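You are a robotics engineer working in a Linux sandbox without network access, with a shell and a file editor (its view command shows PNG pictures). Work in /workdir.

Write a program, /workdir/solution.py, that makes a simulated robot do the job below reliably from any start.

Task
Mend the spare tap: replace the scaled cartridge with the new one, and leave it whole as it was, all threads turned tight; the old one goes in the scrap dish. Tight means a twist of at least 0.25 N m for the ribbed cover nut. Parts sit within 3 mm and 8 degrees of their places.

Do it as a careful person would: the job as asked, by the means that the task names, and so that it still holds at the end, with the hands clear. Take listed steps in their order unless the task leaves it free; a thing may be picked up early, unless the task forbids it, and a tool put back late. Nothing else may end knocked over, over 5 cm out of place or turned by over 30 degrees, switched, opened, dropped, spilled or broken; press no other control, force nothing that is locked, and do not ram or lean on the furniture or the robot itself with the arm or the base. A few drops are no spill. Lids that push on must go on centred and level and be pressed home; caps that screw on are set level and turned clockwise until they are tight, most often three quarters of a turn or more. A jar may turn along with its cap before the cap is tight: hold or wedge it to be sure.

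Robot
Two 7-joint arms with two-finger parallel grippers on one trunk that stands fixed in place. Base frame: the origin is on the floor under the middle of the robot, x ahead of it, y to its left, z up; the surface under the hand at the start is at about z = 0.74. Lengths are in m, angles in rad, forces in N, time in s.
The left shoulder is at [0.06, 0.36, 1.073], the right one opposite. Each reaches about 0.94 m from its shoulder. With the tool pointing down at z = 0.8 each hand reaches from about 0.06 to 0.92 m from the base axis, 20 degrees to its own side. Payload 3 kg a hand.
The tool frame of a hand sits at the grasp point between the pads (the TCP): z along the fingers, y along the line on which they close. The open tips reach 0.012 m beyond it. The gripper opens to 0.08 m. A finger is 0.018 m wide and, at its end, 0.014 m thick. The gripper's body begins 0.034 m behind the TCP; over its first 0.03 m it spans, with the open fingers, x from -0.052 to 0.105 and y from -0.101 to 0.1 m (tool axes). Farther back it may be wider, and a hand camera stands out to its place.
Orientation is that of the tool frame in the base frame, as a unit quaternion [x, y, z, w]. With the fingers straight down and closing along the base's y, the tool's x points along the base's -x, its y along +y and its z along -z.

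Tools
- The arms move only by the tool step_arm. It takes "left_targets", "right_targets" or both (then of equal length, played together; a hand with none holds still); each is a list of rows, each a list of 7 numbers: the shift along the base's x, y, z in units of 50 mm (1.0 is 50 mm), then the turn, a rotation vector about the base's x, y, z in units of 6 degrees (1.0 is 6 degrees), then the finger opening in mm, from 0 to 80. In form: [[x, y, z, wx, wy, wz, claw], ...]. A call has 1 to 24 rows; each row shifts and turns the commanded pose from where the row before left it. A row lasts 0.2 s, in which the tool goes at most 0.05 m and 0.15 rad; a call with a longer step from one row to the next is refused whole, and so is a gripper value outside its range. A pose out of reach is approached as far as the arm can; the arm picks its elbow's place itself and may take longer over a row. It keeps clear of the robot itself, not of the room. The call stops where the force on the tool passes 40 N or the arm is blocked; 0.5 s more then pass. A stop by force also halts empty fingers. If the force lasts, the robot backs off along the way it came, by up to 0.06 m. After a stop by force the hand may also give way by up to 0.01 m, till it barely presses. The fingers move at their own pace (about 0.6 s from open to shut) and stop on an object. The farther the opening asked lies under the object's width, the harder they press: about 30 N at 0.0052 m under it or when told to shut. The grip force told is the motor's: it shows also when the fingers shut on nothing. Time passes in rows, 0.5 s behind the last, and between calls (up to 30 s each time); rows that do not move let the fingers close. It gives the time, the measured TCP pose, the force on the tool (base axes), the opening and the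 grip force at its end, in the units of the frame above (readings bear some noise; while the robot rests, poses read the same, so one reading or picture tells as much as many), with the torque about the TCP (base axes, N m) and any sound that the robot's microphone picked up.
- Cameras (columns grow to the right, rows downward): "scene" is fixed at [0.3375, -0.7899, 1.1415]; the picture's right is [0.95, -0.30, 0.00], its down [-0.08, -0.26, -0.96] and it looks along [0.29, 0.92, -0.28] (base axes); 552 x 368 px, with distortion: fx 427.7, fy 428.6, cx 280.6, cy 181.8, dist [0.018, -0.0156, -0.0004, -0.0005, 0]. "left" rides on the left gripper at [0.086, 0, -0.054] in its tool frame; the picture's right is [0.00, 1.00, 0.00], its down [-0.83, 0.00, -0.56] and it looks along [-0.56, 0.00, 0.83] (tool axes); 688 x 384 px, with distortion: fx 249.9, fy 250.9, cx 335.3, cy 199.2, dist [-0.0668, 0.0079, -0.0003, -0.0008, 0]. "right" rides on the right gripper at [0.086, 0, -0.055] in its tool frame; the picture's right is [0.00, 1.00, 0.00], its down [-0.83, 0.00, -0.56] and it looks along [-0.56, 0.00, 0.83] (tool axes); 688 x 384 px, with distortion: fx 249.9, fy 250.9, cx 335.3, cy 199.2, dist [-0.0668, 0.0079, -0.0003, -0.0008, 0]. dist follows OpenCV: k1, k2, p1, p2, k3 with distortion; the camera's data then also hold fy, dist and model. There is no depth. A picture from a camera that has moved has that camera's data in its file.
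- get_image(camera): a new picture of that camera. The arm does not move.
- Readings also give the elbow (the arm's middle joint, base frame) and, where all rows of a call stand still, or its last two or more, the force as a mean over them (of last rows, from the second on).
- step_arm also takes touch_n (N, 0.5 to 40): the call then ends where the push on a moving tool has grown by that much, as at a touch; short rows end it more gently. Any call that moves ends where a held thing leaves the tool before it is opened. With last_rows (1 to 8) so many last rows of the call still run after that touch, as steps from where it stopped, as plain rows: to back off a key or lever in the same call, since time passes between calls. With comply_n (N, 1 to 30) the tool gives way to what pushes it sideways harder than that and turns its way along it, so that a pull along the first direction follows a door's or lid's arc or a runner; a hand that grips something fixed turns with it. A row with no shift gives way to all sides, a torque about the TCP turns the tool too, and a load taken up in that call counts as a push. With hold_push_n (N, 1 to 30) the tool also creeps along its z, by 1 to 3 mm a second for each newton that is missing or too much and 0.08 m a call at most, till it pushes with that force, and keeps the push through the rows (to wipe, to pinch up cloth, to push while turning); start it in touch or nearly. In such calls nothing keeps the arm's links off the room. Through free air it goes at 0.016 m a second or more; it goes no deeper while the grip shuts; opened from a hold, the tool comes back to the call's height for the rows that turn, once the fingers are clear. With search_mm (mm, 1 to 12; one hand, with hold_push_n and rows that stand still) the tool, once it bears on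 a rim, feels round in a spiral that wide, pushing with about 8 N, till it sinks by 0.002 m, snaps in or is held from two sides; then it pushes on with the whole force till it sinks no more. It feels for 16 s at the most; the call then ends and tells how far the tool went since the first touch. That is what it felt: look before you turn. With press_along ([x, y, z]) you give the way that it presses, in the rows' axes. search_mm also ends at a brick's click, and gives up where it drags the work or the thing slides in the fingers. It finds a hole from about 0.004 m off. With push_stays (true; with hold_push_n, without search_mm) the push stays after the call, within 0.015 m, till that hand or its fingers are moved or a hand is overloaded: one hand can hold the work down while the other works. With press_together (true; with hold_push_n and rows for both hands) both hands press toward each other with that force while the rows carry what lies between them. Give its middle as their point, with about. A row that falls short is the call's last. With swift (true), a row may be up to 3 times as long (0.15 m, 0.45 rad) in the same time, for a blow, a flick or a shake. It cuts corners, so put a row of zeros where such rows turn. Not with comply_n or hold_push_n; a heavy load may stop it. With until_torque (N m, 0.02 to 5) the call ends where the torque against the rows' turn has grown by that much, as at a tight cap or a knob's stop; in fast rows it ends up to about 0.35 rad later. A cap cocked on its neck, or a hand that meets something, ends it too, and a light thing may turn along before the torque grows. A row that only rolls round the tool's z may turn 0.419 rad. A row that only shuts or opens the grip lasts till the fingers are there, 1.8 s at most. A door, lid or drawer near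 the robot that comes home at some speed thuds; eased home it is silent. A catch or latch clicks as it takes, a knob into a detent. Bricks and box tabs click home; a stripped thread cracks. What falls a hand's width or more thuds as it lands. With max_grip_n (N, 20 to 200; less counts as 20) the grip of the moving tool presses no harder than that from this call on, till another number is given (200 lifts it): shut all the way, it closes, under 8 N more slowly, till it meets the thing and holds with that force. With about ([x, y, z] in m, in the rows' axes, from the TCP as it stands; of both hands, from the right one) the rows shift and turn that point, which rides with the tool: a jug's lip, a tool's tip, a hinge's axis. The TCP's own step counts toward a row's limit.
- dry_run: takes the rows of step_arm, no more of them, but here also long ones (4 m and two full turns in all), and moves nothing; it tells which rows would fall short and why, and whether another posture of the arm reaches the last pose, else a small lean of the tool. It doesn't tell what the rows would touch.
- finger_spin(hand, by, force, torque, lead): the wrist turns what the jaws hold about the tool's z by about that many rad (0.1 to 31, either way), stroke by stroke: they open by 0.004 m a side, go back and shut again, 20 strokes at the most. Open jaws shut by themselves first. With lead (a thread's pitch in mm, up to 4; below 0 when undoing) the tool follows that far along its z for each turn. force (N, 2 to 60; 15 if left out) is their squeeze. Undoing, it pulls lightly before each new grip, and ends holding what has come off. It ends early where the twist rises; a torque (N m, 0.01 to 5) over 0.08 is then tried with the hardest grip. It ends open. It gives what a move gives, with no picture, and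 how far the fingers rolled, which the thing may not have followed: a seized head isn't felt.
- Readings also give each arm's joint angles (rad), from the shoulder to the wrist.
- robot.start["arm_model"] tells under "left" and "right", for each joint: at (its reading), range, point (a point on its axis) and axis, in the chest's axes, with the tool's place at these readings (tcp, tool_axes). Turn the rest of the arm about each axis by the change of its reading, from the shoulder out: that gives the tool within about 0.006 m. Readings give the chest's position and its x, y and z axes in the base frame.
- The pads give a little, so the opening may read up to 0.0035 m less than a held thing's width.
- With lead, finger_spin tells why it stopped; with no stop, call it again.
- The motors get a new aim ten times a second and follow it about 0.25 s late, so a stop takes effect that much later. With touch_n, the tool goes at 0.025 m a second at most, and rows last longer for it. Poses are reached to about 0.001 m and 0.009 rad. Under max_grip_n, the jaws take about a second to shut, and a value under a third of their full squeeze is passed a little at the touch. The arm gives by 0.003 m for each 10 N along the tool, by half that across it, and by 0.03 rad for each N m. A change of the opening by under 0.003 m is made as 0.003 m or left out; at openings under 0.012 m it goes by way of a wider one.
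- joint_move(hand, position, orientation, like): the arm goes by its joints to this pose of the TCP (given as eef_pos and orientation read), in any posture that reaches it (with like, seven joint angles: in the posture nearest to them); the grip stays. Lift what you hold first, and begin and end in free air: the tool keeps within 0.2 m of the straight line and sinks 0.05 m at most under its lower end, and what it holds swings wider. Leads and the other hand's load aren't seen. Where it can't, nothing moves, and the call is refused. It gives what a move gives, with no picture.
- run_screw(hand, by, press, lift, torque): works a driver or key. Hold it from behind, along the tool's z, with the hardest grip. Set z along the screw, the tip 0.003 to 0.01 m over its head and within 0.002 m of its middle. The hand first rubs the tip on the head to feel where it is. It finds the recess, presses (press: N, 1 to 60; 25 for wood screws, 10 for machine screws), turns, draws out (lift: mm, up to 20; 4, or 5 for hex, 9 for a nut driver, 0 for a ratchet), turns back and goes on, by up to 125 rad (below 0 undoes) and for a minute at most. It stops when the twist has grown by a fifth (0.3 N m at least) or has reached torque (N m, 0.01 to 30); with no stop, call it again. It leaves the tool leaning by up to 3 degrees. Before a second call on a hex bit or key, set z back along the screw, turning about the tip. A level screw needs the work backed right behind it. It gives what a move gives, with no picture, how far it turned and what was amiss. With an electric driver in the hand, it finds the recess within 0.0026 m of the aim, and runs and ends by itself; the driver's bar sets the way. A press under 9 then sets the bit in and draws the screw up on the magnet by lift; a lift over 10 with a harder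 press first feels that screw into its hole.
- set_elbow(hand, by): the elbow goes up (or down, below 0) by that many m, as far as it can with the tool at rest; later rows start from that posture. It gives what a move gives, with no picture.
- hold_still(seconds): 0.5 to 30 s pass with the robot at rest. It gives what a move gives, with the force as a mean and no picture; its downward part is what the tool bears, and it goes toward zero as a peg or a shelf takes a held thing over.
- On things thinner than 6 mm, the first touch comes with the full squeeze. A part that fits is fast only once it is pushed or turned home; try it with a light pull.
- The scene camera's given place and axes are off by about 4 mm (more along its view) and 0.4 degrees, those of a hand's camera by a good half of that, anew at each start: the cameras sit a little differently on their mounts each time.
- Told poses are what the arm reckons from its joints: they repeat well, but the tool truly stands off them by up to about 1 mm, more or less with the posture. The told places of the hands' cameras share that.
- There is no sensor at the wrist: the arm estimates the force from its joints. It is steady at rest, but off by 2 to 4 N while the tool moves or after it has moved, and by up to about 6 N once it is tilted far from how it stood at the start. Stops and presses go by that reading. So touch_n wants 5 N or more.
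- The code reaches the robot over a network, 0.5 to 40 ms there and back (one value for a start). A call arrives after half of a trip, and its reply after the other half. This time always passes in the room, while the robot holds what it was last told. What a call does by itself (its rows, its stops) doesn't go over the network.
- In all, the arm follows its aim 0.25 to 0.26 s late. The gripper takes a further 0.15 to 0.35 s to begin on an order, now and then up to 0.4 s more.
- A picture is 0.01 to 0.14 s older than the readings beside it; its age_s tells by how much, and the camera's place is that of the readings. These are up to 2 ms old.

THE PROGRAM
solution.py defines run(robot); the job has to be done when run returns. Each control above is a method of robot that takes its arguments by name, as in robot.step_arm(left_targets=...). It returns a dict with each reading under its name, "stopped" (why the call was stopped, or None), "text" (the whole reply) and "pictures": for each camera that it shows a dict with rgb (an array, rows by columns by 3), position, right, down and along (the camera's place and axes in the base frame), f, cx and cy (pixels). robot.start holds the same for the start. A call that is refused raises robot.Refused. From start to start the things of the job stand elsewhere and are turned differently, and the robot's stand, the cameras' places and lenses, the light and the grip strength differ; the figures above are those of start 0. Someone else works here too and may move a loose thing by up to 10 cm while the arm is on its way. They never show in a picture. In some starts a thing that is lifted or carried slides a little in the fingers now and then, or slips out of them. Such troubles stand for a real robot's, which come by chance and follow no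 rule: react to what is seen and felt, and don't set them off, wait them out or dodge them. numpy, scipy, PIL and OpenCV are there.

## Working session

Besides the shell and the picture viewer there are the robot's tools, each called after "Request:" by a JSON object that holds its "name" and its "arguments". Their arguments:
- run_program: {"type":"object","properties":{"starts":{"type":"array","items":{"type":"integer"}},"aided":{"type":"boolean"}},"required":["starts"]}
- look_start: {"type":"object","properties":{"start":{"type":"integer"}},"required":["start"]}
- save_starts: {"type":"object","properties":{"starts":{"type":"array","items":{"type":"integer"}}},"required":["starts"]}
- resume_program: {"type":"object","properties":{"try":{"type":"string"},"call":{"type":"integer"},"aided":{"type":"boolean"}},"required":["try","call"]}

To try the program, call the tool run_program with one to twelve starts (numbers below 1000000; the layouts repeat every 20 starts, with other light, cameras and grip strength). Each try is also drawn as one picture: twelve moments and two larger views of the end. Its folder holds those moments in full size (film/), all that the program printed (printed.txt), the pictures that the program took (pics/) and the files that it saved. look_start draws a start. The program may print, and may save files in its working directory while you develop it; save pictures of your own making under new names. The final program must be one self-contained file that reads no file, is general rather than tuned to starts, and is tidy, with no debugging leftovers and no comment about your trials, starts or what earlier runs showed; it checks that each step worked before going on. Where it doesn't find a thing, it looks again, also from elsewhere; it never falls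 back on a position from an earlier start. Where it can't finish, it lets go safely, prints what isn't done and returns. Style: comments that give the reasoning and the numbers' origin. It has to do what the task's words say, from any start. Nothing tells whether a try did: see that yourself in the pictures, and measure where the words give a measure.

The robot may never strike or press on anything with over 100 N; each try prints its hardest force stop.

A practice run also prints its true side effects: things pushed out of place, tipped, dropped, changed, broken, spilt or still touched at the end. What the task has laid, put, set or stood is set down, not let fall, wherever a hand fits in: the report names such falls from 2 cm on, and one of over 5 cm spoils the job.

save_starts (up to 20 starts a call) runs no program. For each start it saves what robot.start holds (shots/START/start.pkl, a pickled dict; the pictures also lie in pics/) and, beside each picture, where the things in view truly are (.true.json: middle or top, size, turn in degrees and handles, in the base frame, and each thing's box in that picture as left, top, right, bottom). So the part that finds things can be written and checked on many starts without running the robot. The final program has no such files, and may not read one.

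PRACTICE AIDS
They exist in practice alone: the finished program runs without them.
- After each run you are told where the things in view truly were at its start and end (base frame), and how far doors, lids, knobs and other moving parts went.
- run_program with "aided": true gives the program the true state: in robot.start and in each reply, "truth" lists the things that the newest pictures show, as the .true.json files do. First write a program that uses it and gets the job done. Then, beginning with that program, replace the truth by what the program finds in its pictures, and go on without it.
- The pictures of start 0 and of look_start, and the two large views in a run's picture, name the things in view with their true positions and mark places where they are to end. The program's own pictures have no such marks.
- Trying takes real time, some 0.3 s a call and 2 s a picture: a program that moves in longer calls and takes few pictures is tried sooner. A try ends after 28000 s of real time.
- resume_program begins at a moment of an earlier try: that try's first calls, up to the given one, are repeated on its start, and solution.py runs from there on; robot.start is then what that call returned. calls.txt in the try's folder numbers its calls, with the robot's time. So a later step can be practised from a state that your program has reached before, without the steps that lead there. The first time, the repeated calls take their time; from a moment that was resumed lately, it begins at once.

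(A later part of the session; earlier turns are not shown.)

View /workdir/v/a.png

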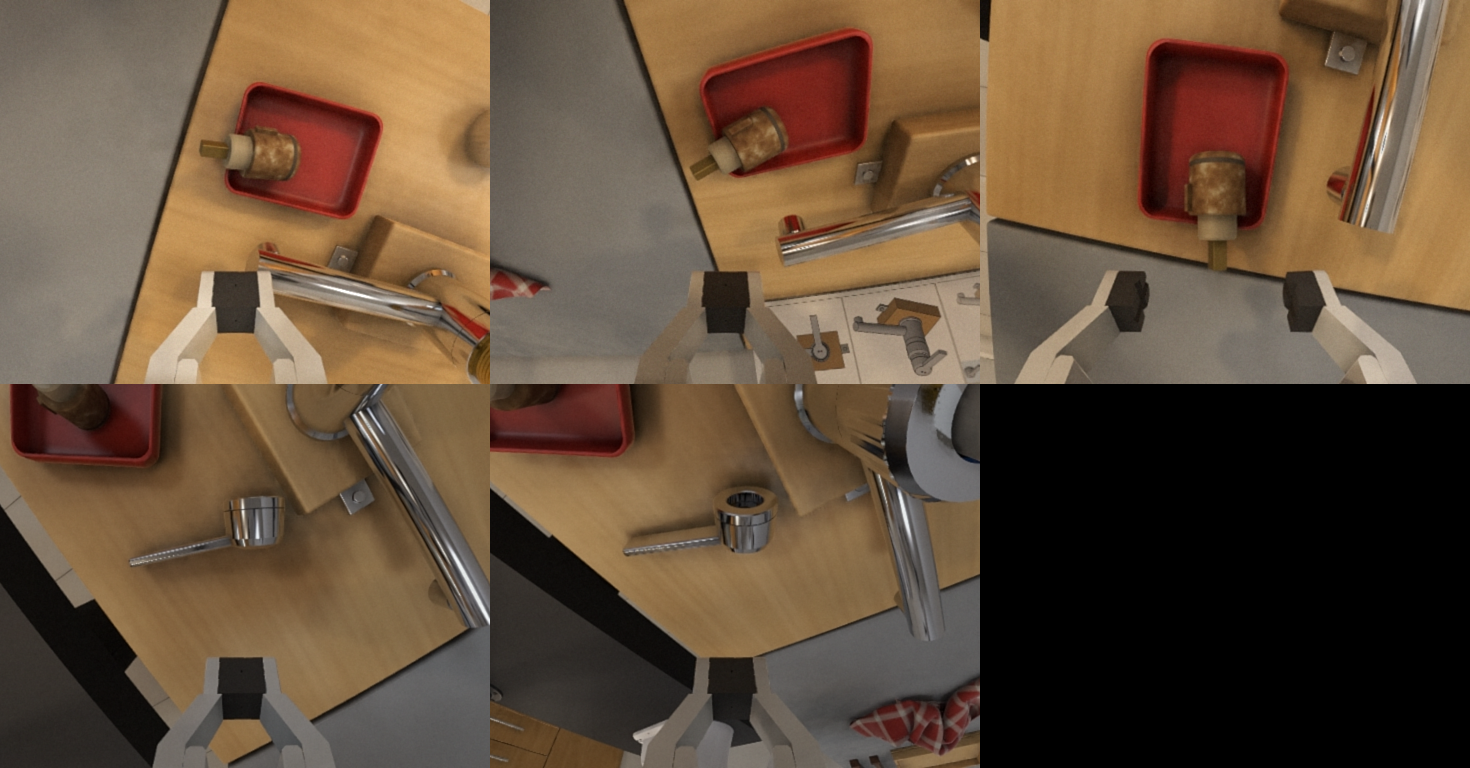

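```bash
cd /workdir && wc -l src/*.py && cat src/a_head.py src/c_model.py
```

```text
  108 src/a_head.py
  194 src/b_view.py
  244 src/c_model.py
   60 src/d_map.py
  205 src/e_arm.py
  405 src/f_bench.py
  338 src/g_job.py
 1554 total
"""Mends the spare tap: handle off, cover nut off, scaled cartridge into the dish, new one in, nut tight, handle on.

The hand cameras map the bench and find each loose part by fitting its shape to the colours that they see. Touch
gives what pictures can't: the tap's axis, how deep a part sits, and the nut's twist. Every step ends with a check
and is repeated until that holds; a part that has been moved or has slipped is looked for and set upright again.

Lengths are in metres and angles in degrees unless a comment says otherwise. Figures of the robot are those of its
description. The parts' sizes are measured on the parts themselves; where they stand is always found anew.
"""
import copy
import functools
import itertools

import cv2
import numpy as np
from scipy import ndimage
from scipy.optimize import least_squares
from scipy.spatial import cKDTree
from scipy.spatial.transform import Rotation

TABLE = 0.740                             # the bench's top
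UP = np.array([0.0, 0.0, 1.0])
DOWN = np.diag([-1.0, 1.0, -1.0])         # the tool's axes with the fingers down and closing along y
CAMERA = np.array([0.086, 0.0, -0.054])   # a hand's camera in its tool frame
TIPS = 0.012                              # the fingertips beyond the TCP
OVERHEAD = 1.06                           # TCP height at which the fingertips clear the leaflets, 27 cm tall, by 4 cm
PARKED = 1.15                             # the same with 9 cm more, for a held part and the sag of a joint move
SAFE = 0.008                              # a gap that covers the error of the map (half a cell) and of the arm

RIM = TABLE + 0.115                       # the top of the tap's body
DOTS_Z = TABLE + 0.1636                   # the red and the blue dot on the handle, either side of the tap's axis
DOT_GAP = 0.008
PITCH = 0.002                             # of the cover nut's thread
THREAD = 3 * PITCH                        # the nut's travel from loose to tight


# ---------------------------------------------------------------- geometry

def rot(axis, degrees):
    """Rotation matrix (or a stack of them) about x, y or z."""
    angle = np.radians(np.asarray(degrees, float))
    vector = angle[..., None] * np.eye(3)['xyz'.index(axis)]
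    return Rotation.from_rotvec(vector).as_matrix()


def heading(vector):
    return float(np.degrees(np.arctan2(vector[1], vector[0])))


def flat(degrees):
    """Level unit vector with this heading."""
    return np.array([np.cos(np.radians(degrees)), np.sin(np.radians(degrees)), 0.0])


def wrap(degrees):
    return (degrees + 180) % 360 - 180


def at(point, z):
    """The point above or below this one at height z."""
    return np.array([point[0], point[1], z])


def apart(points, point):
    """Distance as seen from above."""
    return np.linalg.norm(points[..., :2] - point[:2], axis=-1)


def ramp(value, low, high):
    return np.clip((value - low) / (high - low), 0, 1)


def level_grid(centre, reach, step):
    ticks = np.arange(-reach, reach + step / 2, step)
    x, y = np.meshgrid(ticks, ticks, indexing='ij')
    return centre + np.dstack([x, y, 0 * x])


class Pose:
    """A frame; pose @ x carries points or another pose out of it. Model.rate fills in explains and agrees."""

    def __init__(self, axes, origin):
        self.axes, self.origin = np.array(axes, float), np.array(origin, float)
        self.explains = self.agrees = 0.0

    def __matmul__(self, other):
        if isinstance(other, Pose):
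            return Pose(self.axes @ other.axes, self @ other.origin)
        return np.asarray(other) @ self.axes.T + self.origin

    def inverse(self):
        return Pose(self.axes.T, -self.origin @ self.axes)

    def shifted(self, shift):
        return Pose(self.axes, self.origin + shift)

    @property
    def lean(self):
        return float(np.degrees(np.arccos(np.clip(self.axes[2, 2], -1, 1))))

    @property
    def upright(self):
        """No part rests within 20 degrees of its foot except on it; the handle rests on its lever's tip at 25."""
        return self.lean < 20

    @property
    def yaw(self):
        return heading(self.axes[:, 0])


# ---------------------------------------------------------------- the parts

def lathe(profile, step):
    """Samples (point, normal, area, colour) of a turned shape; profile: (radius, height, colour up to here) in mm."""
    samples = []
    for (r0, z0, _), (r1, z1, colour) in zip(profile, profile[1:]):
        length = np.hypot(r1 - r0, z1 - z0)
        rings = max(1, round(length / step))
        for share in (np.arange(rings) + 0.5) / rings:
            r, z = r0 + share * (r1 - r0), z0 + share * (z1 - z0)
            count = max(6, round(2 * np.pi * r / step))
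            for angle in (np.arange(count) + share * rings / 2) * 360 / count:
                out = flat(angle)
                samples.append((r * out + z * UP, ((z1 - z0) * out - (r1 - r0) * UP) / length,
                                2 * np.pi * r / count * length / rings, colour))
    return samples


def brick(middle, size, colour, step, pitch=0.0):
    """Samples of a box (mm) whose x axis rises by pitch degrees."""
    samples, turn = [], rot('y', -pitch)
    for axis, sign in itertools.product(range(3), (-1, 1)):
        counts = [1 if k == axis else max(2, round(size[k] / step)) for k in range(3)]
        for cell in itertools.product(*map(range, counts)):
            point = ((np.array(cell) + 0.5) / counts - 0.5) * size
            point[axis] = sign * size[axis] / 2
            samples.append((middle + turn @ point, sign * turn[:, axis],
                            np.prod(size) / size[axis] / np.prod(counts), colour))
    return samples


def outline(samples):
    return np.array([sample[0] for sample in samples]) / 1000


def passes_through(points, sight, radius, low, high):
    """Whether rays from points along sight enter an upright cylinder round the z axis."""
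    across = np.maximum(sight[..., 0] ** 2 + sight[..., 1] ** 2, 1e-9)
    nearest = -(points[:, 0] * sight[..., 0] + points[:, 1] * sight[..., 1]) / across
    half = np.sqrt(np.maximum(nearest ** 2 - (points[:, 0] ** 2 + points[:, 1] ** 2 - radius ** 2) / across, 0))
    climb = np.where(abs(sight[..., 2]) < 1e-6, 1e-6, sight[..., 2])
    first, second = (low - points[:, 2]) / climb, (high - points[:, 2]) / climb
    enters = np.maximum(np.maximum(nearest - half, np.minimum(first, second)), 0)
    return np.minimum(nearest + half, np.maximum(first, second)) - enters > 0.0005


class Model:
    """A loose thing, with the origin under its foot and z along its axis. All lengths are given in mm.

    middle   the point that it is searched and turned about
    telling  the colours that give it away from afar
    rests    the ways that it can lie: (turn from upright, number of headings to try)
    enough   the least agreement and explained area (mm2) that count as having seen it; about 40 % of what the
             thing gives in the open, so that it may be half hidden
    cores    solid cylinders (radius, from, to) that hide some of it; mouth: the radius of an open foot
    seat     the foot's height over the bench when it is home on the tap
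    hold     where it is gripped upright (height, width); waist: the same when it lies
    """

    def __init__(self, name, samples, middle, telling, rests, enough, cores=(), mouth=0, seat=0, hold=(0, 0),
                 waist=(0, 0)):
        points, normals, areas, colours = zip(*[sample for sample in samples if sample[3]])
        self.name, self.telling, self.enough = name, telling, enough
        self.points, self.normals, self.areas = np.float32(points) / 1000, np.float32(normals), np.float32(areas)
        self.colours = np.array([COLOURS.index(c) for c in colours])
        self.middle, self.cores, self.mouth = np.array(middle) / 1000, np.reshape(cores, (-1, 3)) / 1000, mouth / 1000
        self.seat, self.hold, self.waist = seat / 1000, np.array(hold) / 1000, np.array(waist) / 1000
        skin = outline(samples)
        self.outline = skin[::3]
        self.top = skin[np.hypot(skin[:, 0], skin[:, 1]) < 0.02, 2].max()  # near the axis, so without the lever
        self.rests = [(turn, ((self.middle - skin) @ turn[2]).max(), headings) for turn, headings in rests]

    def match(self, views, axes, origins, every=1):
        """How well a stack of poses explains the views: per pose and sample, the evidence and its weight, which
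        is the area that the sample turns to the camera."""
        points, normals, colours = self.points[::every], self.normals[::every], self.colours[::every]
        axes, origins = np.float32(axes), np.float32(origins)
        world = points @ axes.transpose(0, 2, 1) + origins[:, None]
        up = axes[:, 2, :]
        mirror = colours == COLOURS.index('chrome')
        gained = weights = 0
        for view in views:
            eye = np.float32(view.place()[0])
            sight = np.einsum('pji,pj->pi', axes, eye - origins)[:, None] - points
            distance = np.sqrt(np.einsum('psi,psi->ps', sight, sight))
            sight /= distance[..., None]
            facing = np.einsum('psi,si->ps', sight, normals)
            weight = self.areas[::every] * every * np.maximum(facing, 0) * (distance.mean() / distance) ** 2
            if mirror.any():  # chrome is grey only where it mirrors the room; where it mirrors the bench it is wood
                rise = 2 * facing * (up @ normals.T) - np.einsum('psi,pi->ps', sight, up)
                weight *= np.where(mirror, ramp(rise, -0.05, 0.25), 1)
            for core in self.cores:
                weight *= ~passes_through(points, sight, *core)
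            if self.mouth:  # the inside shows only through the open foot
                hollow = (np.hypot(points[:, 0], points[:, 1]) < self.mouth + 1e-4) & (normals[:, 2] < 0.5)
                exits = points[:, :2] + sight[..., :2] * points[:, 2:] / np.maximum(-sight[..., 2:], 1e-3)
                weight *= ~hollow | (np.linalg.norm(exits, axis=2) < self.mouth)
            pixels, inside = view.project(world)
            pixels = np.where(inside[..., None], pixels, 1).astype(np.float32)
            weight *= inside * (cv2.remap(view.clear, pixels, None, cv2.INTER_NEAREST) > 0)
            pixels[..., 1] += colours * view.a.shape[0]  # the colours' layers are stacked into one tall image
            layers = view.evidence.reshape(-1, view.a.shape[1])
            gained = gained + weight * cv2.remap(layers, pixels, None, cv2.INTER_LINEAR)
            weights = weights + weight
        return gained / len(views), weights / len(views)

    def fit(self, views, pose, spread, rounds=9, every=1):
        """Cross-entropy search round pose; spread: three shifts (mm) and three turns, along the base's axes.
        The best sixth of each round sets the next; the spread also widens while the mean is still on the move."""
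        random = np.random.default_rng(0)
        mean, width = np.zeros(6), np.array(spread, float)

        def poses(steps):
            axes = Rotation.from_rotvec(np.radians(steps[:, 3:])).as_matrix() @ pose.axes
            return axes, pose @ self.middle + steps[:, :3] / 1000 - axes @ self.middle

        for _ in range(rounds):
            steps = mean + width * random.standard_normal((16 * np.count_nonzero(spread), 6))
            steps[0] = mean
            score = self.match(views, *poses(steps), every)[0].sum(1)
            best = steps[np.argsort(-score)[:len(steps) // 6]]
            width = 0.3 * width + 0.7 * np.sqrt(best.var(0) + 0.5 * (best.mean(0) - mean) ** 2)
            mean = best.mean(0)
        axes, origins = poses(mean[None])
        return self.rate(views, Pose(axes[0], origins[0]))

    def rate(self, views, pose):
        """Notes on pose the area that it explains (mm2) and how well its colours in view agree (-1 to 1)."""
        gained, weights = (x[0] for x in self.match(views, pose.axes[None], pose.origin[None]))
        groups = [self.colours == colour for colour in np.unique(self.colours)]
        shares = [gained[group].sum() / weights[group].sum() for group in groups if weights[group].sum() > 10]
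        pose.explains, pose.agrees = float(gained.sum()), float(np.mean(shares or [-1]))
        if self is HANDLE and pose.lean < 45:  # from above, only the dots tell its top from its underside
            dots = [pair for view in views for pair in dot_pairs(view, pose @ (0, 0, self.top), 0.012)]
            pose.explains *= 1.15 if any(strength > 0.2 for strength, _, _ in dots) else 0.9
        return pose

    def resting(self, views, place, floor):
        """The best pose of the part at rest near place, for each way that it can lie; the likeliest first.
        A coarse grid (6 mm) gives the start, and the fit covers the gaps of that grid."""
        found = []
        for turn, height, headings in self.rests:
            shifts = level_grid(np.zeros(3), 0.012, 0.006).reshape(-1, 3)
            axes = np.repeat(rot('z', np.arange(headings) * 360 / headings) @ turn, len(shifts), 0)
            origins = at(place, floor + height) + np.tile(shifts, (headings, 1)) - axes @ self.middle
            best = self.match(views, axes, origins, 5)[0].sum(1).argmax()
            swing = 200 / headings if headings > 1 else 0
            found.append(self.fit(views, Pose(axes[best], origins[best]), (5, 5, 0, 0, 0, swing), rounds=6, every=3))
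        return sorted(found, key=lambda pose: -pose.explains)

    def tumbled(self, views, place, rests):
        """The best pose near place when the part may lean on something: any turn, any height. The search starts
        from the poses at rest and from the best of 9000 at random, which leave gaps of some 15 degrees."""
        random = np.random.default_rng(0)
        axes = Rotation.random(9000, random).as_matrix()
        origins = place + random.normal(0, 0.011, (len(axes), 3)) - axes @ self.middle
        best = np.argsort(-self.match(views, axes, origins, 11)[0].sum(1))[:4]
        found = [self.fit(views, pose, (5, 5, 7, 15, 15, 15), rounds=8, every=5)
                 for pose in rests + [Pose(axes[k], origins[k]) for k in best]]
        return self.fit(views, max(found, key=lambda pose: pose.explains), (2, 2, 3, 5, 5, 5), every=2)


def cartridge_model(name, body, collar, middle, telling, enough):
    """A body 35 mm across, a collar and a square stem of 9 mm, by which it is held; the key points along x."""
    profile = [(0, 0, None), (17.5, 0, None), (17.5, 3, None), (17.5, 37, body), (16.5, 38, body), (12, 38, body),
               (12, 49, collar), (5, 49, collar)]
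    return Model(name, lathe(profile, 2.2) + brick((0, 0, 59), (9, 9, 20), 'brass', 1.8), (0, 0, middle), telling,
                 [(np.eye(3), 1), (rot('y', 90), 12)], enough,
                 cores=[(17.4, 0, 37.5), (11.9, 37, 48.9), (4.4, 48, 68.9)], seat=84.5, hold=(63, 9), waist=(25, 35))


def dish_model():
    """108 by 83 by 22 mm with round corners. The eye sees a red patch as large as its rim; the hand meets its walls."""
    top = [((x, y, 22), UP, 3.5 ** 2, 'red') for x in np.arange(-52.5, 53, 3.5) for y in np.arange(-40.25, 41, 3.5)
           if np.hypot(max(abs(x) - 43, 0), max(abs(y) - 30.5, 0)) < 11]
    box = brick((0, 0, 11), (108, 83, 22), None, 3)
    model = Model('scrap dish', top + box, (0, 0, 11), ['red'], [(np.eye(3), 18)], (0.35, 2500))
    model.outline = outline([sample for sample in box if sample[1][2] == 0])[::3]
    return model


def nut_model():
    """A cup 51 mm across its ribs and open below, with a hole for the cartridge's collar."""
    profile = [(0, 26, None), (12.5, 26, 'hole'), (22, 26, 'dull'), (22, 4, 'chrome'), (22, 0, None),
               (25.5, 0, 'chrome'), (25.5, 22, 'chrome'), (23, 29, 'chrome'), (12.5, 29, 'chrome'), (0, 29, 'hole')]
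    rests = [(np.eye(3), 1), (rot('y', 90), 12), (rot('y', 180), 1)]
    return Model('cover nut', lathe(profile, 2.0), (0, 0, 14.5), ['dull'], rests, (0.3, 400),
                 mouth=22, seat=97, hold=(25, 51), waist=(13, 51))


def handle_model():
    """A hub 44 mm across, with a lever along x that rises by 10 degrees. It lies on its foot, tipped onto the
    lever's end, on its back or on either side. The lever is thin, so the headings are tried every 6 degrees."""
    hub = [(0, 0, None), (22, 0, 'chrome'), (22, 29, 'chrome'), (20, 31, 'chrome'), (10, 33.6, 'chrome'),
           (0, 34.4, 'chrome')]
    turns = [np.eye(3), rot('y', 25), rot('y', -6) @ rot('x', 180), *(rot('y', 6.5) @ rot('x', [90, -90]))]
    return Model('handle', lathe(hub, 2.5) + brick((60, 0, 35), (83, 21, 8), 'chrome', 2.5, 10), (15, 0, 24), ['dull'],
                 [(turn, 60) for turn in turns], (0.4, 800), seat=129, hold=(19, 44), waist=(8, 44))


NEW = cartridge_model('new cartridge', 'blue', 'pale', 25, ['blue'], (0.28, 300))
OLD = cartridge_model('scaled cartridge', 'brown', 'beige', 45, ['beige', 'brass'], (0.22, 220))
DISH, NUT, HANDLE = dish_model(), nut_model(), handle_model()

# The fixed tap, with x along the lever: its block, and its body with the spout, the outlet and the block's two feet.
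BLOCK = outline(brick((0, 0, 15), (100, 120, 30), None, 7))
TAP = outline(lathe([(27, 30, None), (24, 115, None), (0, 115, None)], 7)
              + brick((0, 88, 70), (24, 130, 36), None, 6) + brick((0, 135, 56), (22, 22, 16), None, 6)
              + brick((0, 70, 3), (24, 22, 6), None, 6) + brick((0, -70, 3), (24, 22, 6), None, 6))


def key_heading(views, origin):
    """Where the key points on the upright new cartridge. From above, the key (5 mm wide, or 15 degrees) makes the
    blue outline bulge by 3 mm just under the body's top. In a slanting view the body's own side hides that, so
    such a view counts for less: a third at 20 degrees."""
    headings, bulge = np.arange(0, 360, 3), 0
    rays = origin + 0.037 * UP + np.linspace(0.015, 0.023, 17)[:, None, None] * np.array([flat(h) for h in headings])
    for view in views:
        reach = view.sample(ramp(view.b - view.a, 0.4, 1.0), rays)[0].sum(0)
        sight = view.place()[0] - origin
        weight = (sight[2] / np.linalg.norm(sight)) ** 16
        bulge += weight * np.maximum(reach - np.maximum(np.roll(reach, 7), np.roll(reach, -7)), 0)
    return headings[ndimage.gaussian_filter1d(bulge, 1.5, mode='wrap').argmax()]


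def likely_places(views, model, heights):
    """Points at these heights, in the square metre before the robot, where the views agree on a patch of each of the
    part's telling colours; the likeliest first. The blur is a quarter of a part's width."""
    step = 0.005
    grids = np.array([level_grid(np.array([0.5, 0.0, TABLE + height]), 0.5, step) for height in heights])
    values = np.zeros(grids.shape[:3])
    for value, grid in zip(values, grids):
        layers = []
        for view in views:
            samples = [view.sample(np.maximum(view.shows(colour), 0), grid) for colour in model.telling]
            patches = np.min([cv2.GaussianBlur(shown, (0, 0), 0.012 / step) for shown, _ in samples], 0)
            # Each of two colours has a quarter of the room that one would have.
            layers.append(np.ma.masked_array(patches * len(samples) ** 2, ~samples[0][1]))
        layers = np.ma.array(layers)
        value[:] = (np.ma.median(layers, 0) + layers.min(0)).filled(0) / 2 * (layers.count(0) >= min(2, len(views)))
    peaks = np.argwhere((values == ndimage.maximum_filter(values, 7)) & (values > 0.08))
    return [grids[tuple(peak)] for peak in sorted(peaks, key=lambda peak: -values[tuple(peak)])]
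```

```bash
cd /workdir && cat src/f_bench.py
```

```text
# ---------------------------------------------------------------- work on the bench

def looking_at(point, yaw, tilt, distance):
    """The stance that shows point above the fingers: 23 degrees off the tool's axis, where the camera's is at 34."""
    axes = tool(stance(point, yaw, tilt)).axes
    return stance(point - axes @ (distance * rot('y', -23) @ UP + CAMERA), yaw, tilt)


def resting_stance(model, grasp, spot, yaw, tilt):
    """The stance in which a part held with this grasp just touches down, centred on spot."""
    points = tool(stance(np.zeros(3), yaw, tilt)) @ grasp @ model.outline
    return stance(spot - at((points.min(0) + points.max(0)) / 2, points[:, 2].min()), yaw, tilt)


def best_tilt(model, grasp, lean):
    """The hand's tilt that brings the held part nearest to this lean without the hand meeting the bench, and the
    lean that is then missing. The camera sets the limit on one side and the gripper's body on the other."""
    spot, nothing = TABLE * UP, np.zeros((0, 3))
    for miss, tilt in sorted((abs((tool(stance(spot, 0, t)) @ grasp).lean - lean), t) for t in range(-33, 61, 3)):
        if clearance(tool(resting_stance(model, grasp, spot, 0, tilt)), 0.06, nothing) >= SAFE:
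            return tilt, miss
    return 0, 180


class Bench:
    """Looking, travelling, picking up and setting down.

    Plans are ranked by a merit in metres of clearance: what else matters is priced by the clearance that it is worth.
    """

    def __init__(self, robot):
        readings = dict(robot.start)
        self.robot = robot
        self.arms = [Arm(robot, name, readings) for name in ('right', 'left')]
        self.arm = self.main = self.arms[0]         # the arm over the bench, and the one that works on the tap
        self.tap = None                             # on the bench under the tap's axis, with x along the lever
        self.parts = {}                             # each loose thing's last known pose, unless held or dropped
        self.fixed = self.cells = np.zeros((0, 3))  # all else that stands there, and the bench itself
        self.held = self.grasp = None               # the part in the fingers, and its pose in the tool frame
        self.fallen = set()                         # parts that have slipped and may lie any way
        self.misses = []                            # stances from which a part wasn't caught

    # ------------------------------------------------------------ where things are

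    def seated(self, model):
        return self.tap.shifted(model.seat * UP)

    def entry(self, model):
        """The height at which a part's foot is level with what it goes into or over: the rim, or the stem's top."""
        return RIM if model in (NEW, OLD) else TABLE + NEW.seat + NEW.top

    def on_tap(self, pose):
        return apart(pose.origin, self.tap.origin) < 0.015 and pose.origin[2] > TABLE + 0.06 and pose.upright

    def in_dish(self, point):
        """Whether point is over the dish's flat bottom, 90 by 66 mm."""
        return DISH in self.parts and (abs((self.parts[DISH].inverse() @ point)[:2]) < (0.045, 0.033)).all()

    def floor(self, point):
        """The height of what a thing there rests on: the tap, its block, the dish's bottom or the bench."""
        if apart(point, self.tap.origin) < 0.024:
            return RIM
        if (abs((self.tap.inverse() @ point)[:2]) < (0.05, 0.06)).all():
            return TABLE + 0.03
        return TABLE + 0.004 * self.in_dish(point)

    def obstacles(self, but=None, fixtures=(BLOCK, TAP)):
        points = [pose @ model.outline for model, pose in self.parts.items() if model is not but]
        return np.vstack([self.fixed, *points] + [self.tap @ shape for shape in fixtures if self.tap])

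    # ------------------------------------------------------------ travelling

    def gap(self, stances, obstacles, claw, grasp=None):
        """The least clearance over these stances; with grasp, that of the held part too."""
        load = None
        if grasp:
            points = grasp @ self.held.outline
            load = (points.min(0), points.max(0))
        return min(clearance(tool(where), claw / 1000, obstacles, load) for where in stances)

    def route(self, goal):
        """Up, across and down: across at the least height that keeps 2 cm from everything, so that a part that
        slips doesn't fall far. A hand that leans by over 25 degrees comes upright for the crossing, since leaning
        and turning at once can wind the wrist up against its stops."""
        start, obstacles = self.arm.here, self.obstacles()
        for height in itertools.count(max(start[2], goal[2]), 0.015):
            up, over = (raised(end, height - end[2]) for end in (start, goal))
            across = [up, *(stance(end[:3], end[3], end[4] * (abs(end[4]) < 26)) for end in (up, over)), over]
            stances = [s for a, b in legs(up, across) for s in between(a, b, 0.025, 12)]
            if height > OVERHEAD + 0.05 or self.gap(stances, obstacles, self.arm.claw, self.grasp) >= 0.02:
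                return across + [goal]

    def travel(self, goal):
        """Goes there by the route, at two thirds of the speed while carrying."""
        route = self.route(goal)
        if 'another posture' in self.arm.rehearse(route):
            self.arm.unwind()
            route = self.route(goal)
        self.arm.go(*route, step=0.03 if self.held else 0.045)

    def park(self, arm):
        """Up and out to the arm's own side, where the other one never comes."""
        here = arm.here
        arm.go(raised(here, max(OVERHEAD - here[2], 0)), stance((0.35, 0.50 * arm.side, PARKED), 0), step=0.045)

    def use(self, arm):
        """Only one arm is over the bench at a time."""
        if arm is not self.arm:
            self.park(self.arm)
            self.arm = arm

    def choose(self, options):
        """Of (merit, arm, stances, ...), the best whose stances that arm really reaches and gets back from."""
        options = [option for option in options if max(map(option[1].strain, option[2])) < 1]
        for option in sorted(options, key=lambda o: 0.01 * max(map(o[1].strain, o[2])) - o[0])[:20]:
            self.use(option[1])
            there = self.route(option[2][0])
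            if 'fall short' not in self.arm.rehearse(there + option[2][1:] + there[:1:-1]):
                return option
        return None

    # ------------------------------------------------------------ looking

    def survey(self, shift=0.0):
        """Eight views from overhead, each arm over its own half of the bench: two from its near edge and two from
        its middle, so that little stays hidden. The second time round they are all shifted a little."""
        views = []
        for arm in sorted(self.arms, key=lambda arm: arm is self.main):
            self.use(arm)
            inner, outer = (0.15, 0.40) if arm.side > 0 else (-0.05, -0.28)
            for x, y, yaw in ((0.38, outer, 0), (0.42, inner, 0), (0.64, inner, 150), (0.66, outer, 170)):
                self.travel(stance((x - shift, y + shift, OVERHEAD), -yaw * arm.side, 15))
                views.append(arm.look())
        return views

    def views_of(self, point):
        """Two close views: one from straight above (a tilt of 23), or as nearly as can be, and one slanting from
        at least 22 degrees away. An open line of sight counts most, then the arm whose camera has been set right."""
        obstacles, views, taken = self.obstacles(), [], []
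        screens = obstacles[apart(obstacles, point) > 0.035]
        # Room is left for a part that may lie on the tap unknown.
        obstacles = np.vstack([obstacles, self.seated(NEW).shifted(0.035 * UP) @ NEW.outline])
        for tilts in ((23, 8, 38), (-7, 8)):
            options = []
            for arm, turn, tilt, span in itertools.product(self.arms, range(-120, 121, 30), tilts, (0.19, 0.24, 0.3)):
                where = looking_at(point, arm.easy_yaw(point) + turn, tilt, span)
                line = (tool(where) @ CAMERA - point) / span
                if any(line @ other > 0.93 for other in taken) or arm.strain(where) > 1:
                    continue
                along = np.clip((screens - point) @ line, 0, span)
                open_view = min(np.linalg.norm(screens - point - along[:, None] * line, axis=1).min(), 0.035)
                if self.gap([where, raised(where, 0.05)], obstacles, arm.claw) > 0.02:
                    merit = (2 * open_view - 0.1 * span - 0.0007 * abs(tilt - tilts[0]) + 0.03 * (arm is self.main)
                             - 0.00005 * abs(where[3] - arm.here[3]))
                    options.append((merit, arm, [where], line))
            option = self.choose(options)
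            if option:
                self.travel(option[2][0])
                views.append(self.arm.look())
                taken.append(option[3])
        return views

    def candidates(self, views, model, near=None):
        """Poses that the part may have in these views, the likeliest first. Near a given place means within 20 cm,
        twice what someone else may have moved it."""
        known = self.obstacles(but=DISH, fixtures=[] if model in (NEW, OLD) else [TAP])
        bench, heights = cKDTree(self.cells), (0.02, 0.04, 0.06) if model in self.fallen else (0.02,)
        views = [view.without(known, bench) for view in views]
        places = [place for place in likely_places(views, model, heights)
                  if bench.query(at(place, TABLE))[0] < 0.025 and apart(place, self.tap.origin) < 0.5
                  and (near is None or apart(place, near) < 0.2)]
        places = places[:8] if near is None else places[:5] + [near]
        rests = [model.resting(views, place, self.floor(place)) for place in places]
        poses = [found[0] for found in rests]
        if model in self.fallen:
            # A free pose always fits a little better than one at rest, so it has to win by 15 %.
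            starts = list(zip(places[:3], rests)) + [(at(self.tap.origin, RIM + 0.02), [])]
            least = 1.15 * max([pose.explains for pose in poses] + [0])
            poses += [pose for pose in (model.tumbled(views, place, found) for place, found in starts)
                      if pose.explains > least and (pose @ model.outline)[:, 2].min() > TABLE - 0.006]
        return sorted((pose for pose in poses if pose.explains > 0.4 * model.enough[1]), key=lambda p: -p.explains)

    def inspect(self, model, place):
        """Looks closely at a place; the part's pose if it is there or near. A part over 25 mm from the middle of
        the views is looked at anew."""
        for _ in range(3):
            views = self.views_of(at(place, self.floor(place) + 0.025))
            poses = self.candidates(views, model, place) if views else []
            if not poses:
                return None
            if apart(poses[0] @ model.middle, place) < 0.025:
                pose = self.refine(views, model, poses[0])
                return pose if pose.agrees >= model.enough[0] and poses[0].explains >= model.enough[1] else None
            place = poses[0] @ model.middle
        return None

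    @staticmethod
    def refine(views, model, pose):
        """Fits with all samples. The key gives the new cartridge's heading, the square stem that of the old one,
        and the dots give the handle's axis."""
        if model in (NEW, OLD) and pose.upright:
            pose = model.fit(views, pose, (2, 2, 0, 0, 0, 0))
            if model is NEW:
                pose = Pose(rot('z', key_heading(views, pose.origin)), pose.origin)
            return model.fit(views, pose, (0.7, 0.7, 0, 0, 0, 0 if model is NEW else 25))
        pose = model.fit(views, pose, (2, 2, 0, 0, 0, 0 if model is NUT and not 20 < pose.lean < 160 else 4))
        if model is HANDLE and pose.upright:
            dots = pose @ (0, 0, HANDLE.top)
            seen = sightings(views, dots)
            if seen:
                pose.origin[:2] = solve_dots(seen, dots)[0][:2]
        return pose

    def feel(self, model, push=0):
        """Lowers the fingertips onto the tap: how far the part stands above its seat. For the nut they are opened
        just wider than the cartridge; where the part is absent they go 8 mm deeper or meet something 6 mm lower.
        With push (N), they then press with that force for 1.6 s."""
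        self.use(self.main)
        arm, top = self.arm, self.seated(model) @ (0, 0, model.top + TIPS)
        touching = arm.stance_for(Pose(self.tap.axes @ rot('z', 180) @ DOWN, top))  # the fingers beside the lever
        arm.claw = 39 if model is NUT else 0
        self.travel(raised(touching, 0.045))
        arm.stand()
        arm.lower(raised(touching, -0.008))
        rise = arm.height - touching[2]
        if push:
            arm.stand(8, hold_push_n=push)
        arm.go(raised(arm.here, 0.03), step=0.02)
        return rise

    def search(self, model, last):
        """A part that was on the tap, or has slipped, is felt for there, since chrome on chrome doesn't show. It
        is then looked for where it last was, or under the hand, and at last all over the bench, twice."""
        place = last @ model.middle if last else self.arm.pose.origin
        if model is not DISH and (not last or self.on_tap(last)):
            rise = self.feel(model)
            if rise > -0.002:
                return self.seated(model).shifted(max(rise, 0) * UP)
        pose = self.inspect(model, place)
        for shift in (0.0, 0.04):
            for guess in [] if pose else self.candidates(self.survey(shift), model)[:3]:
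                pose = pose or self.inspect(model, guess @ model.middle)
        return pose

    def find(self, model):
        """Where the part is now. While it is sought, its last pose must not blank it out of the views."""
        last, pose = self.parts.pop(model, None), None
        try:
            pose = self.search(model, last)
        finally:
            if pose or last:
                self.parts[model] = pose or last
        if not pose:
            raise Missing(model.name)
        return pose

    # ------------------------------------------------------------ picking up

    @staticmethod
    def grasps(model, pose):
        """Ways to take the part: (merit, stance, width). Upright it is taken by its stem, rim or hub, best from
        straight above; otherwise across its axis, with a level closing line about which it can be turned over."""
        if not pose.upright:
            if pose.lean < 135:
                yaws = heading(pose.axes[:, 2]) + np.array([0, 180])
            else:
                yaws = pose.yaw + np.array([90, 270] if model is HANDLE else range(0, 360, 30))
            return [(-0.0001 * abs(tilt), drawn_back(stance(pose @ (0, 0, model.waist[0]), yaw, tilt), 0.004),
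                     model.waist[1]) for yaw in yaws for tilt in range(-30, 56, 5)]
        if model is NUT:
            turns = [(0, turn) for turn in range(0, 360, 15)]
        elif model is HANDLE:  # the fingers beside the lever, or up to 25 degrees off that
            turns = [(-0.0004 * abs(off) - 0.004 * (side == 0), side + off)
                     for side in (0, 180) for off in (-25, 0, 25)]
        else:  # the flats of the stem
            turns = [(0, turn) for turn in range(0, 360, 90)]
        # A slanting grip only serves to move a part out of a tight place; its lower edge needs 2.5 mm more room.
        return [(merit - 0.04 * (tilt != 0) - 0.001 * abs(tilt),
                 stance(pose @ (0, 0, model.hold[0] + 0.0025 * (tilt != 0)), pose.yaw + turn, tilt), model.hold[1])
                for merit, turn in turns for tilt in (0, 15, -15, 30, -30, 45)]

    def plan_pick(self, model, pose, suits):
        """The best grasp by clearance and by suits(arm, stance), with the fingers 22 mm wider than the part, or 10
        where it is tight. The last 7 cm are gone by touch, so there the hand may be a cell into the map, which
        errs on the large side; but that is the last choice. So is a grasp like one that has missed."""
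        obstacles, own, options = self.obstacles(but=model), pose @ model.outline, []
        for arm, (merit, where, width) in itertools.product(self.arms, self.grasps(model, pose)):
            where = arm.stance_for(tool(where))
            before = drawn_back(where, 0.07)
            if arm.strain(where) > 1 or not pose.upright and clearance(tool(where), width + 0.012, own) < SAFE:
                continue
            merit += 0.04 * (arm is self.main) + suits(arm, where)
            merit -= 0.06 * sum((abs(where - miss) < (0.02, 0.02, 0.02, 10, 8)).all() for miss in self.misses)
            for spare in (22, 10):
                claw = min(width * 1000 + spare, 80)
                slow = self.gap([where, drawn_back(where, 0.02), drawn_back(where, 0.045)], obstacles, claw)
                fast = self.gap([before, raised(before, 0.05)], obstacles, claw)
                if fast > SAFE / 2 and slow > -CELL:
                    options.append((merit + 0.0004 * spare + min(slow, fast, 0.025) + 10 * min(slow - SAFE, 0),
                                    arm, [before, where], claw, width))
        return self.choose(options)

    def pick(self, model, suits=lambda arm, where: 0):
        """Takes the part from where it was last seen; False if it wasn't there or wasn't caught."""
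        pose = self.parts[model]
        option = self.plan_pick(model, pose, suits)
        if not option:
            return False
        _, arm, (before, where), claw, width = option
        arm.claw = claw
        self.travel(before)
        # It may have been moved while the arm was on its way. The fingers hide some of it, so little is asked.
        if not self.on_tap(pose) and model.rate([arm.look()], pose).agrees < 0.3 * model.enough[0]:
            return False
        if not arm.lower(where, 8.0):
            arm.settle(where)
        if arm.short_of(where) > 0.005 or not arm.grip(width):
            self.misses.append(where)
            arm.open(claw)
            arm.go(before, step=0.02)
            return False
        self.take(model, pose)
        return True

    def take(self, model, pose):
        """Notes that the fingers hold this part (shutting has drawn it to their middle) and lifts it slowly: off
        the tap until it clears the stem or the rim by 12 mm, off the bench by 15 mm."""
        arm = self.arm
        self.held, self.grasp = model, arm.pose.inverse() @ pose
        self.grasp.origin[1] -= (self.grasp @ (0, 0, model.hold[0] if pose.upright else model.waist[0]))[1]
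        self.parts.pop(model, None)
        lift = self.entry(model) - pose.origin[2] + 0.012 if self.on_tap(pose) else 0
        arm.go(raised(arm.here, max(lift, 0.015)), step=0.008)

    # ------------------------------------------------------------ setting down

    def free_spots(self):
        """A dozen bare places (merit, spot), 35 mm apart and in easy reach: the roomy ones near the tap first.
        Room beyond 10 cm, half the hand's width, is of no use."""
        cells = self.cells[::3]
        room = cKDTree(self.obstacles()[:, :2]).query(cells[:, :2])[0]
        border = np.minimum(cells - self.cells.min(0), self.cells.max(0) - cells)[:, :2].min(1) + 0.02
        merit = np.minimum(np.minimum(room, border), 0.10) - 0.15 * apart(cells, self.tap.origin)
        spots = []
        for k in np.argsort(-merit)[:600]:
            spot = at(cells[k], TABLE)
            if (self.main.strain(stance(spot, self.main.easy_yaw(spot))) < 0.85
                    and all(apart(spot, other) > 0.035 for _, other in spots)):
                spots.append((merit[k], spot))
        return spots[:12]

    def set_down(self, spots, tilt, early=np.inf):
        """Lowers the held part on the best of these spots with the hand at this tilt, and lets go once it touches,
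        unless that is more than early metres too high."""
        arm, obstacles, options = self.arm, self.obstacles(), []
        claw, plan = min(arm.width * 1000 + 14, 80), cKDTree(obstacles[:, :2])
        for (merit, spot), turn in itertools.product(spots, range(-135, 136, 15)):
            where = resting_stance(self.held, self.grasp, spot, arm.easy_yaw(spot) + turn, tilt)
            if arm.strain(where) < 0.9:
                load = (tool(where) @ self.grasp) @ self.held.outline[::3]
                gap = min(self.gap([where, raised(where, 0.04), drawn_back(where, 0.05)], obstacles, claw),
                          plan.query(load[:, :2])[0].min() + 0.005)
                if gap > -CELL / 2:
                    worth = merit + min(gap, 0.03) + 8 * min(gap - SAFE, 0) - 0.0001 * abs(where[3] - arm.here[3])
                    options.append((worth, arm, [raised(where, 0.03), where]))
        option = self.choose(options)
        if not option:
            return False
        above, where = option[2]
        self.travel(above)
        arm.lower(raised(where, -0.015))
        if arm.height > where[2] + early:
            return False
        self.let_go(claw)
        return True

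    def let_go(self, claw):
        """Opens to claw (mm) and draws the fingers back clear of the part."""
        arm = self.arm
        self.parts[self.held] = arm.pose @ self.grasp
        self.held = self.grasp = None
        arm.open(claw)
        arm.go(drawn_back(arm.here, 0.06), step=0.02)

    def put_aside(self, tilt=None):
        """Sets the held part down on the bench: with the hand at this tilt if there is room, else as it is held,
        and failing all that, on whatever is right below."""
        arm, spots = self.arm, self.free_spots()
        if not any(self.set_down(spots, t) for t in (tilt, arm.here[4], 0) if t is not None):
            arm.lower(raised(arm.here, TABLE - arm.height))
            self.let_go(arm.opening * 1000 + 14)

    def turn_over(self, model):
        """Turns a lying part by a quarter turn at most, from its head to its side or from there to its foot. The
        hand swings from one limit that the bench sets to the other; the part tips the last 8 degrees by itself."""
        pose = self.parts[model]
        lean = 0 if pose.lean < 135 else 90

        def suits(_, where):
            return -0.004 * max(best_tilt(model, tool(where).inverse() @ pose, lean)[1] - 8, 0)

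        if self.pick(model, suits):
            self.put_aside(best_tilt(model, self.grasp, lean)[0])
```

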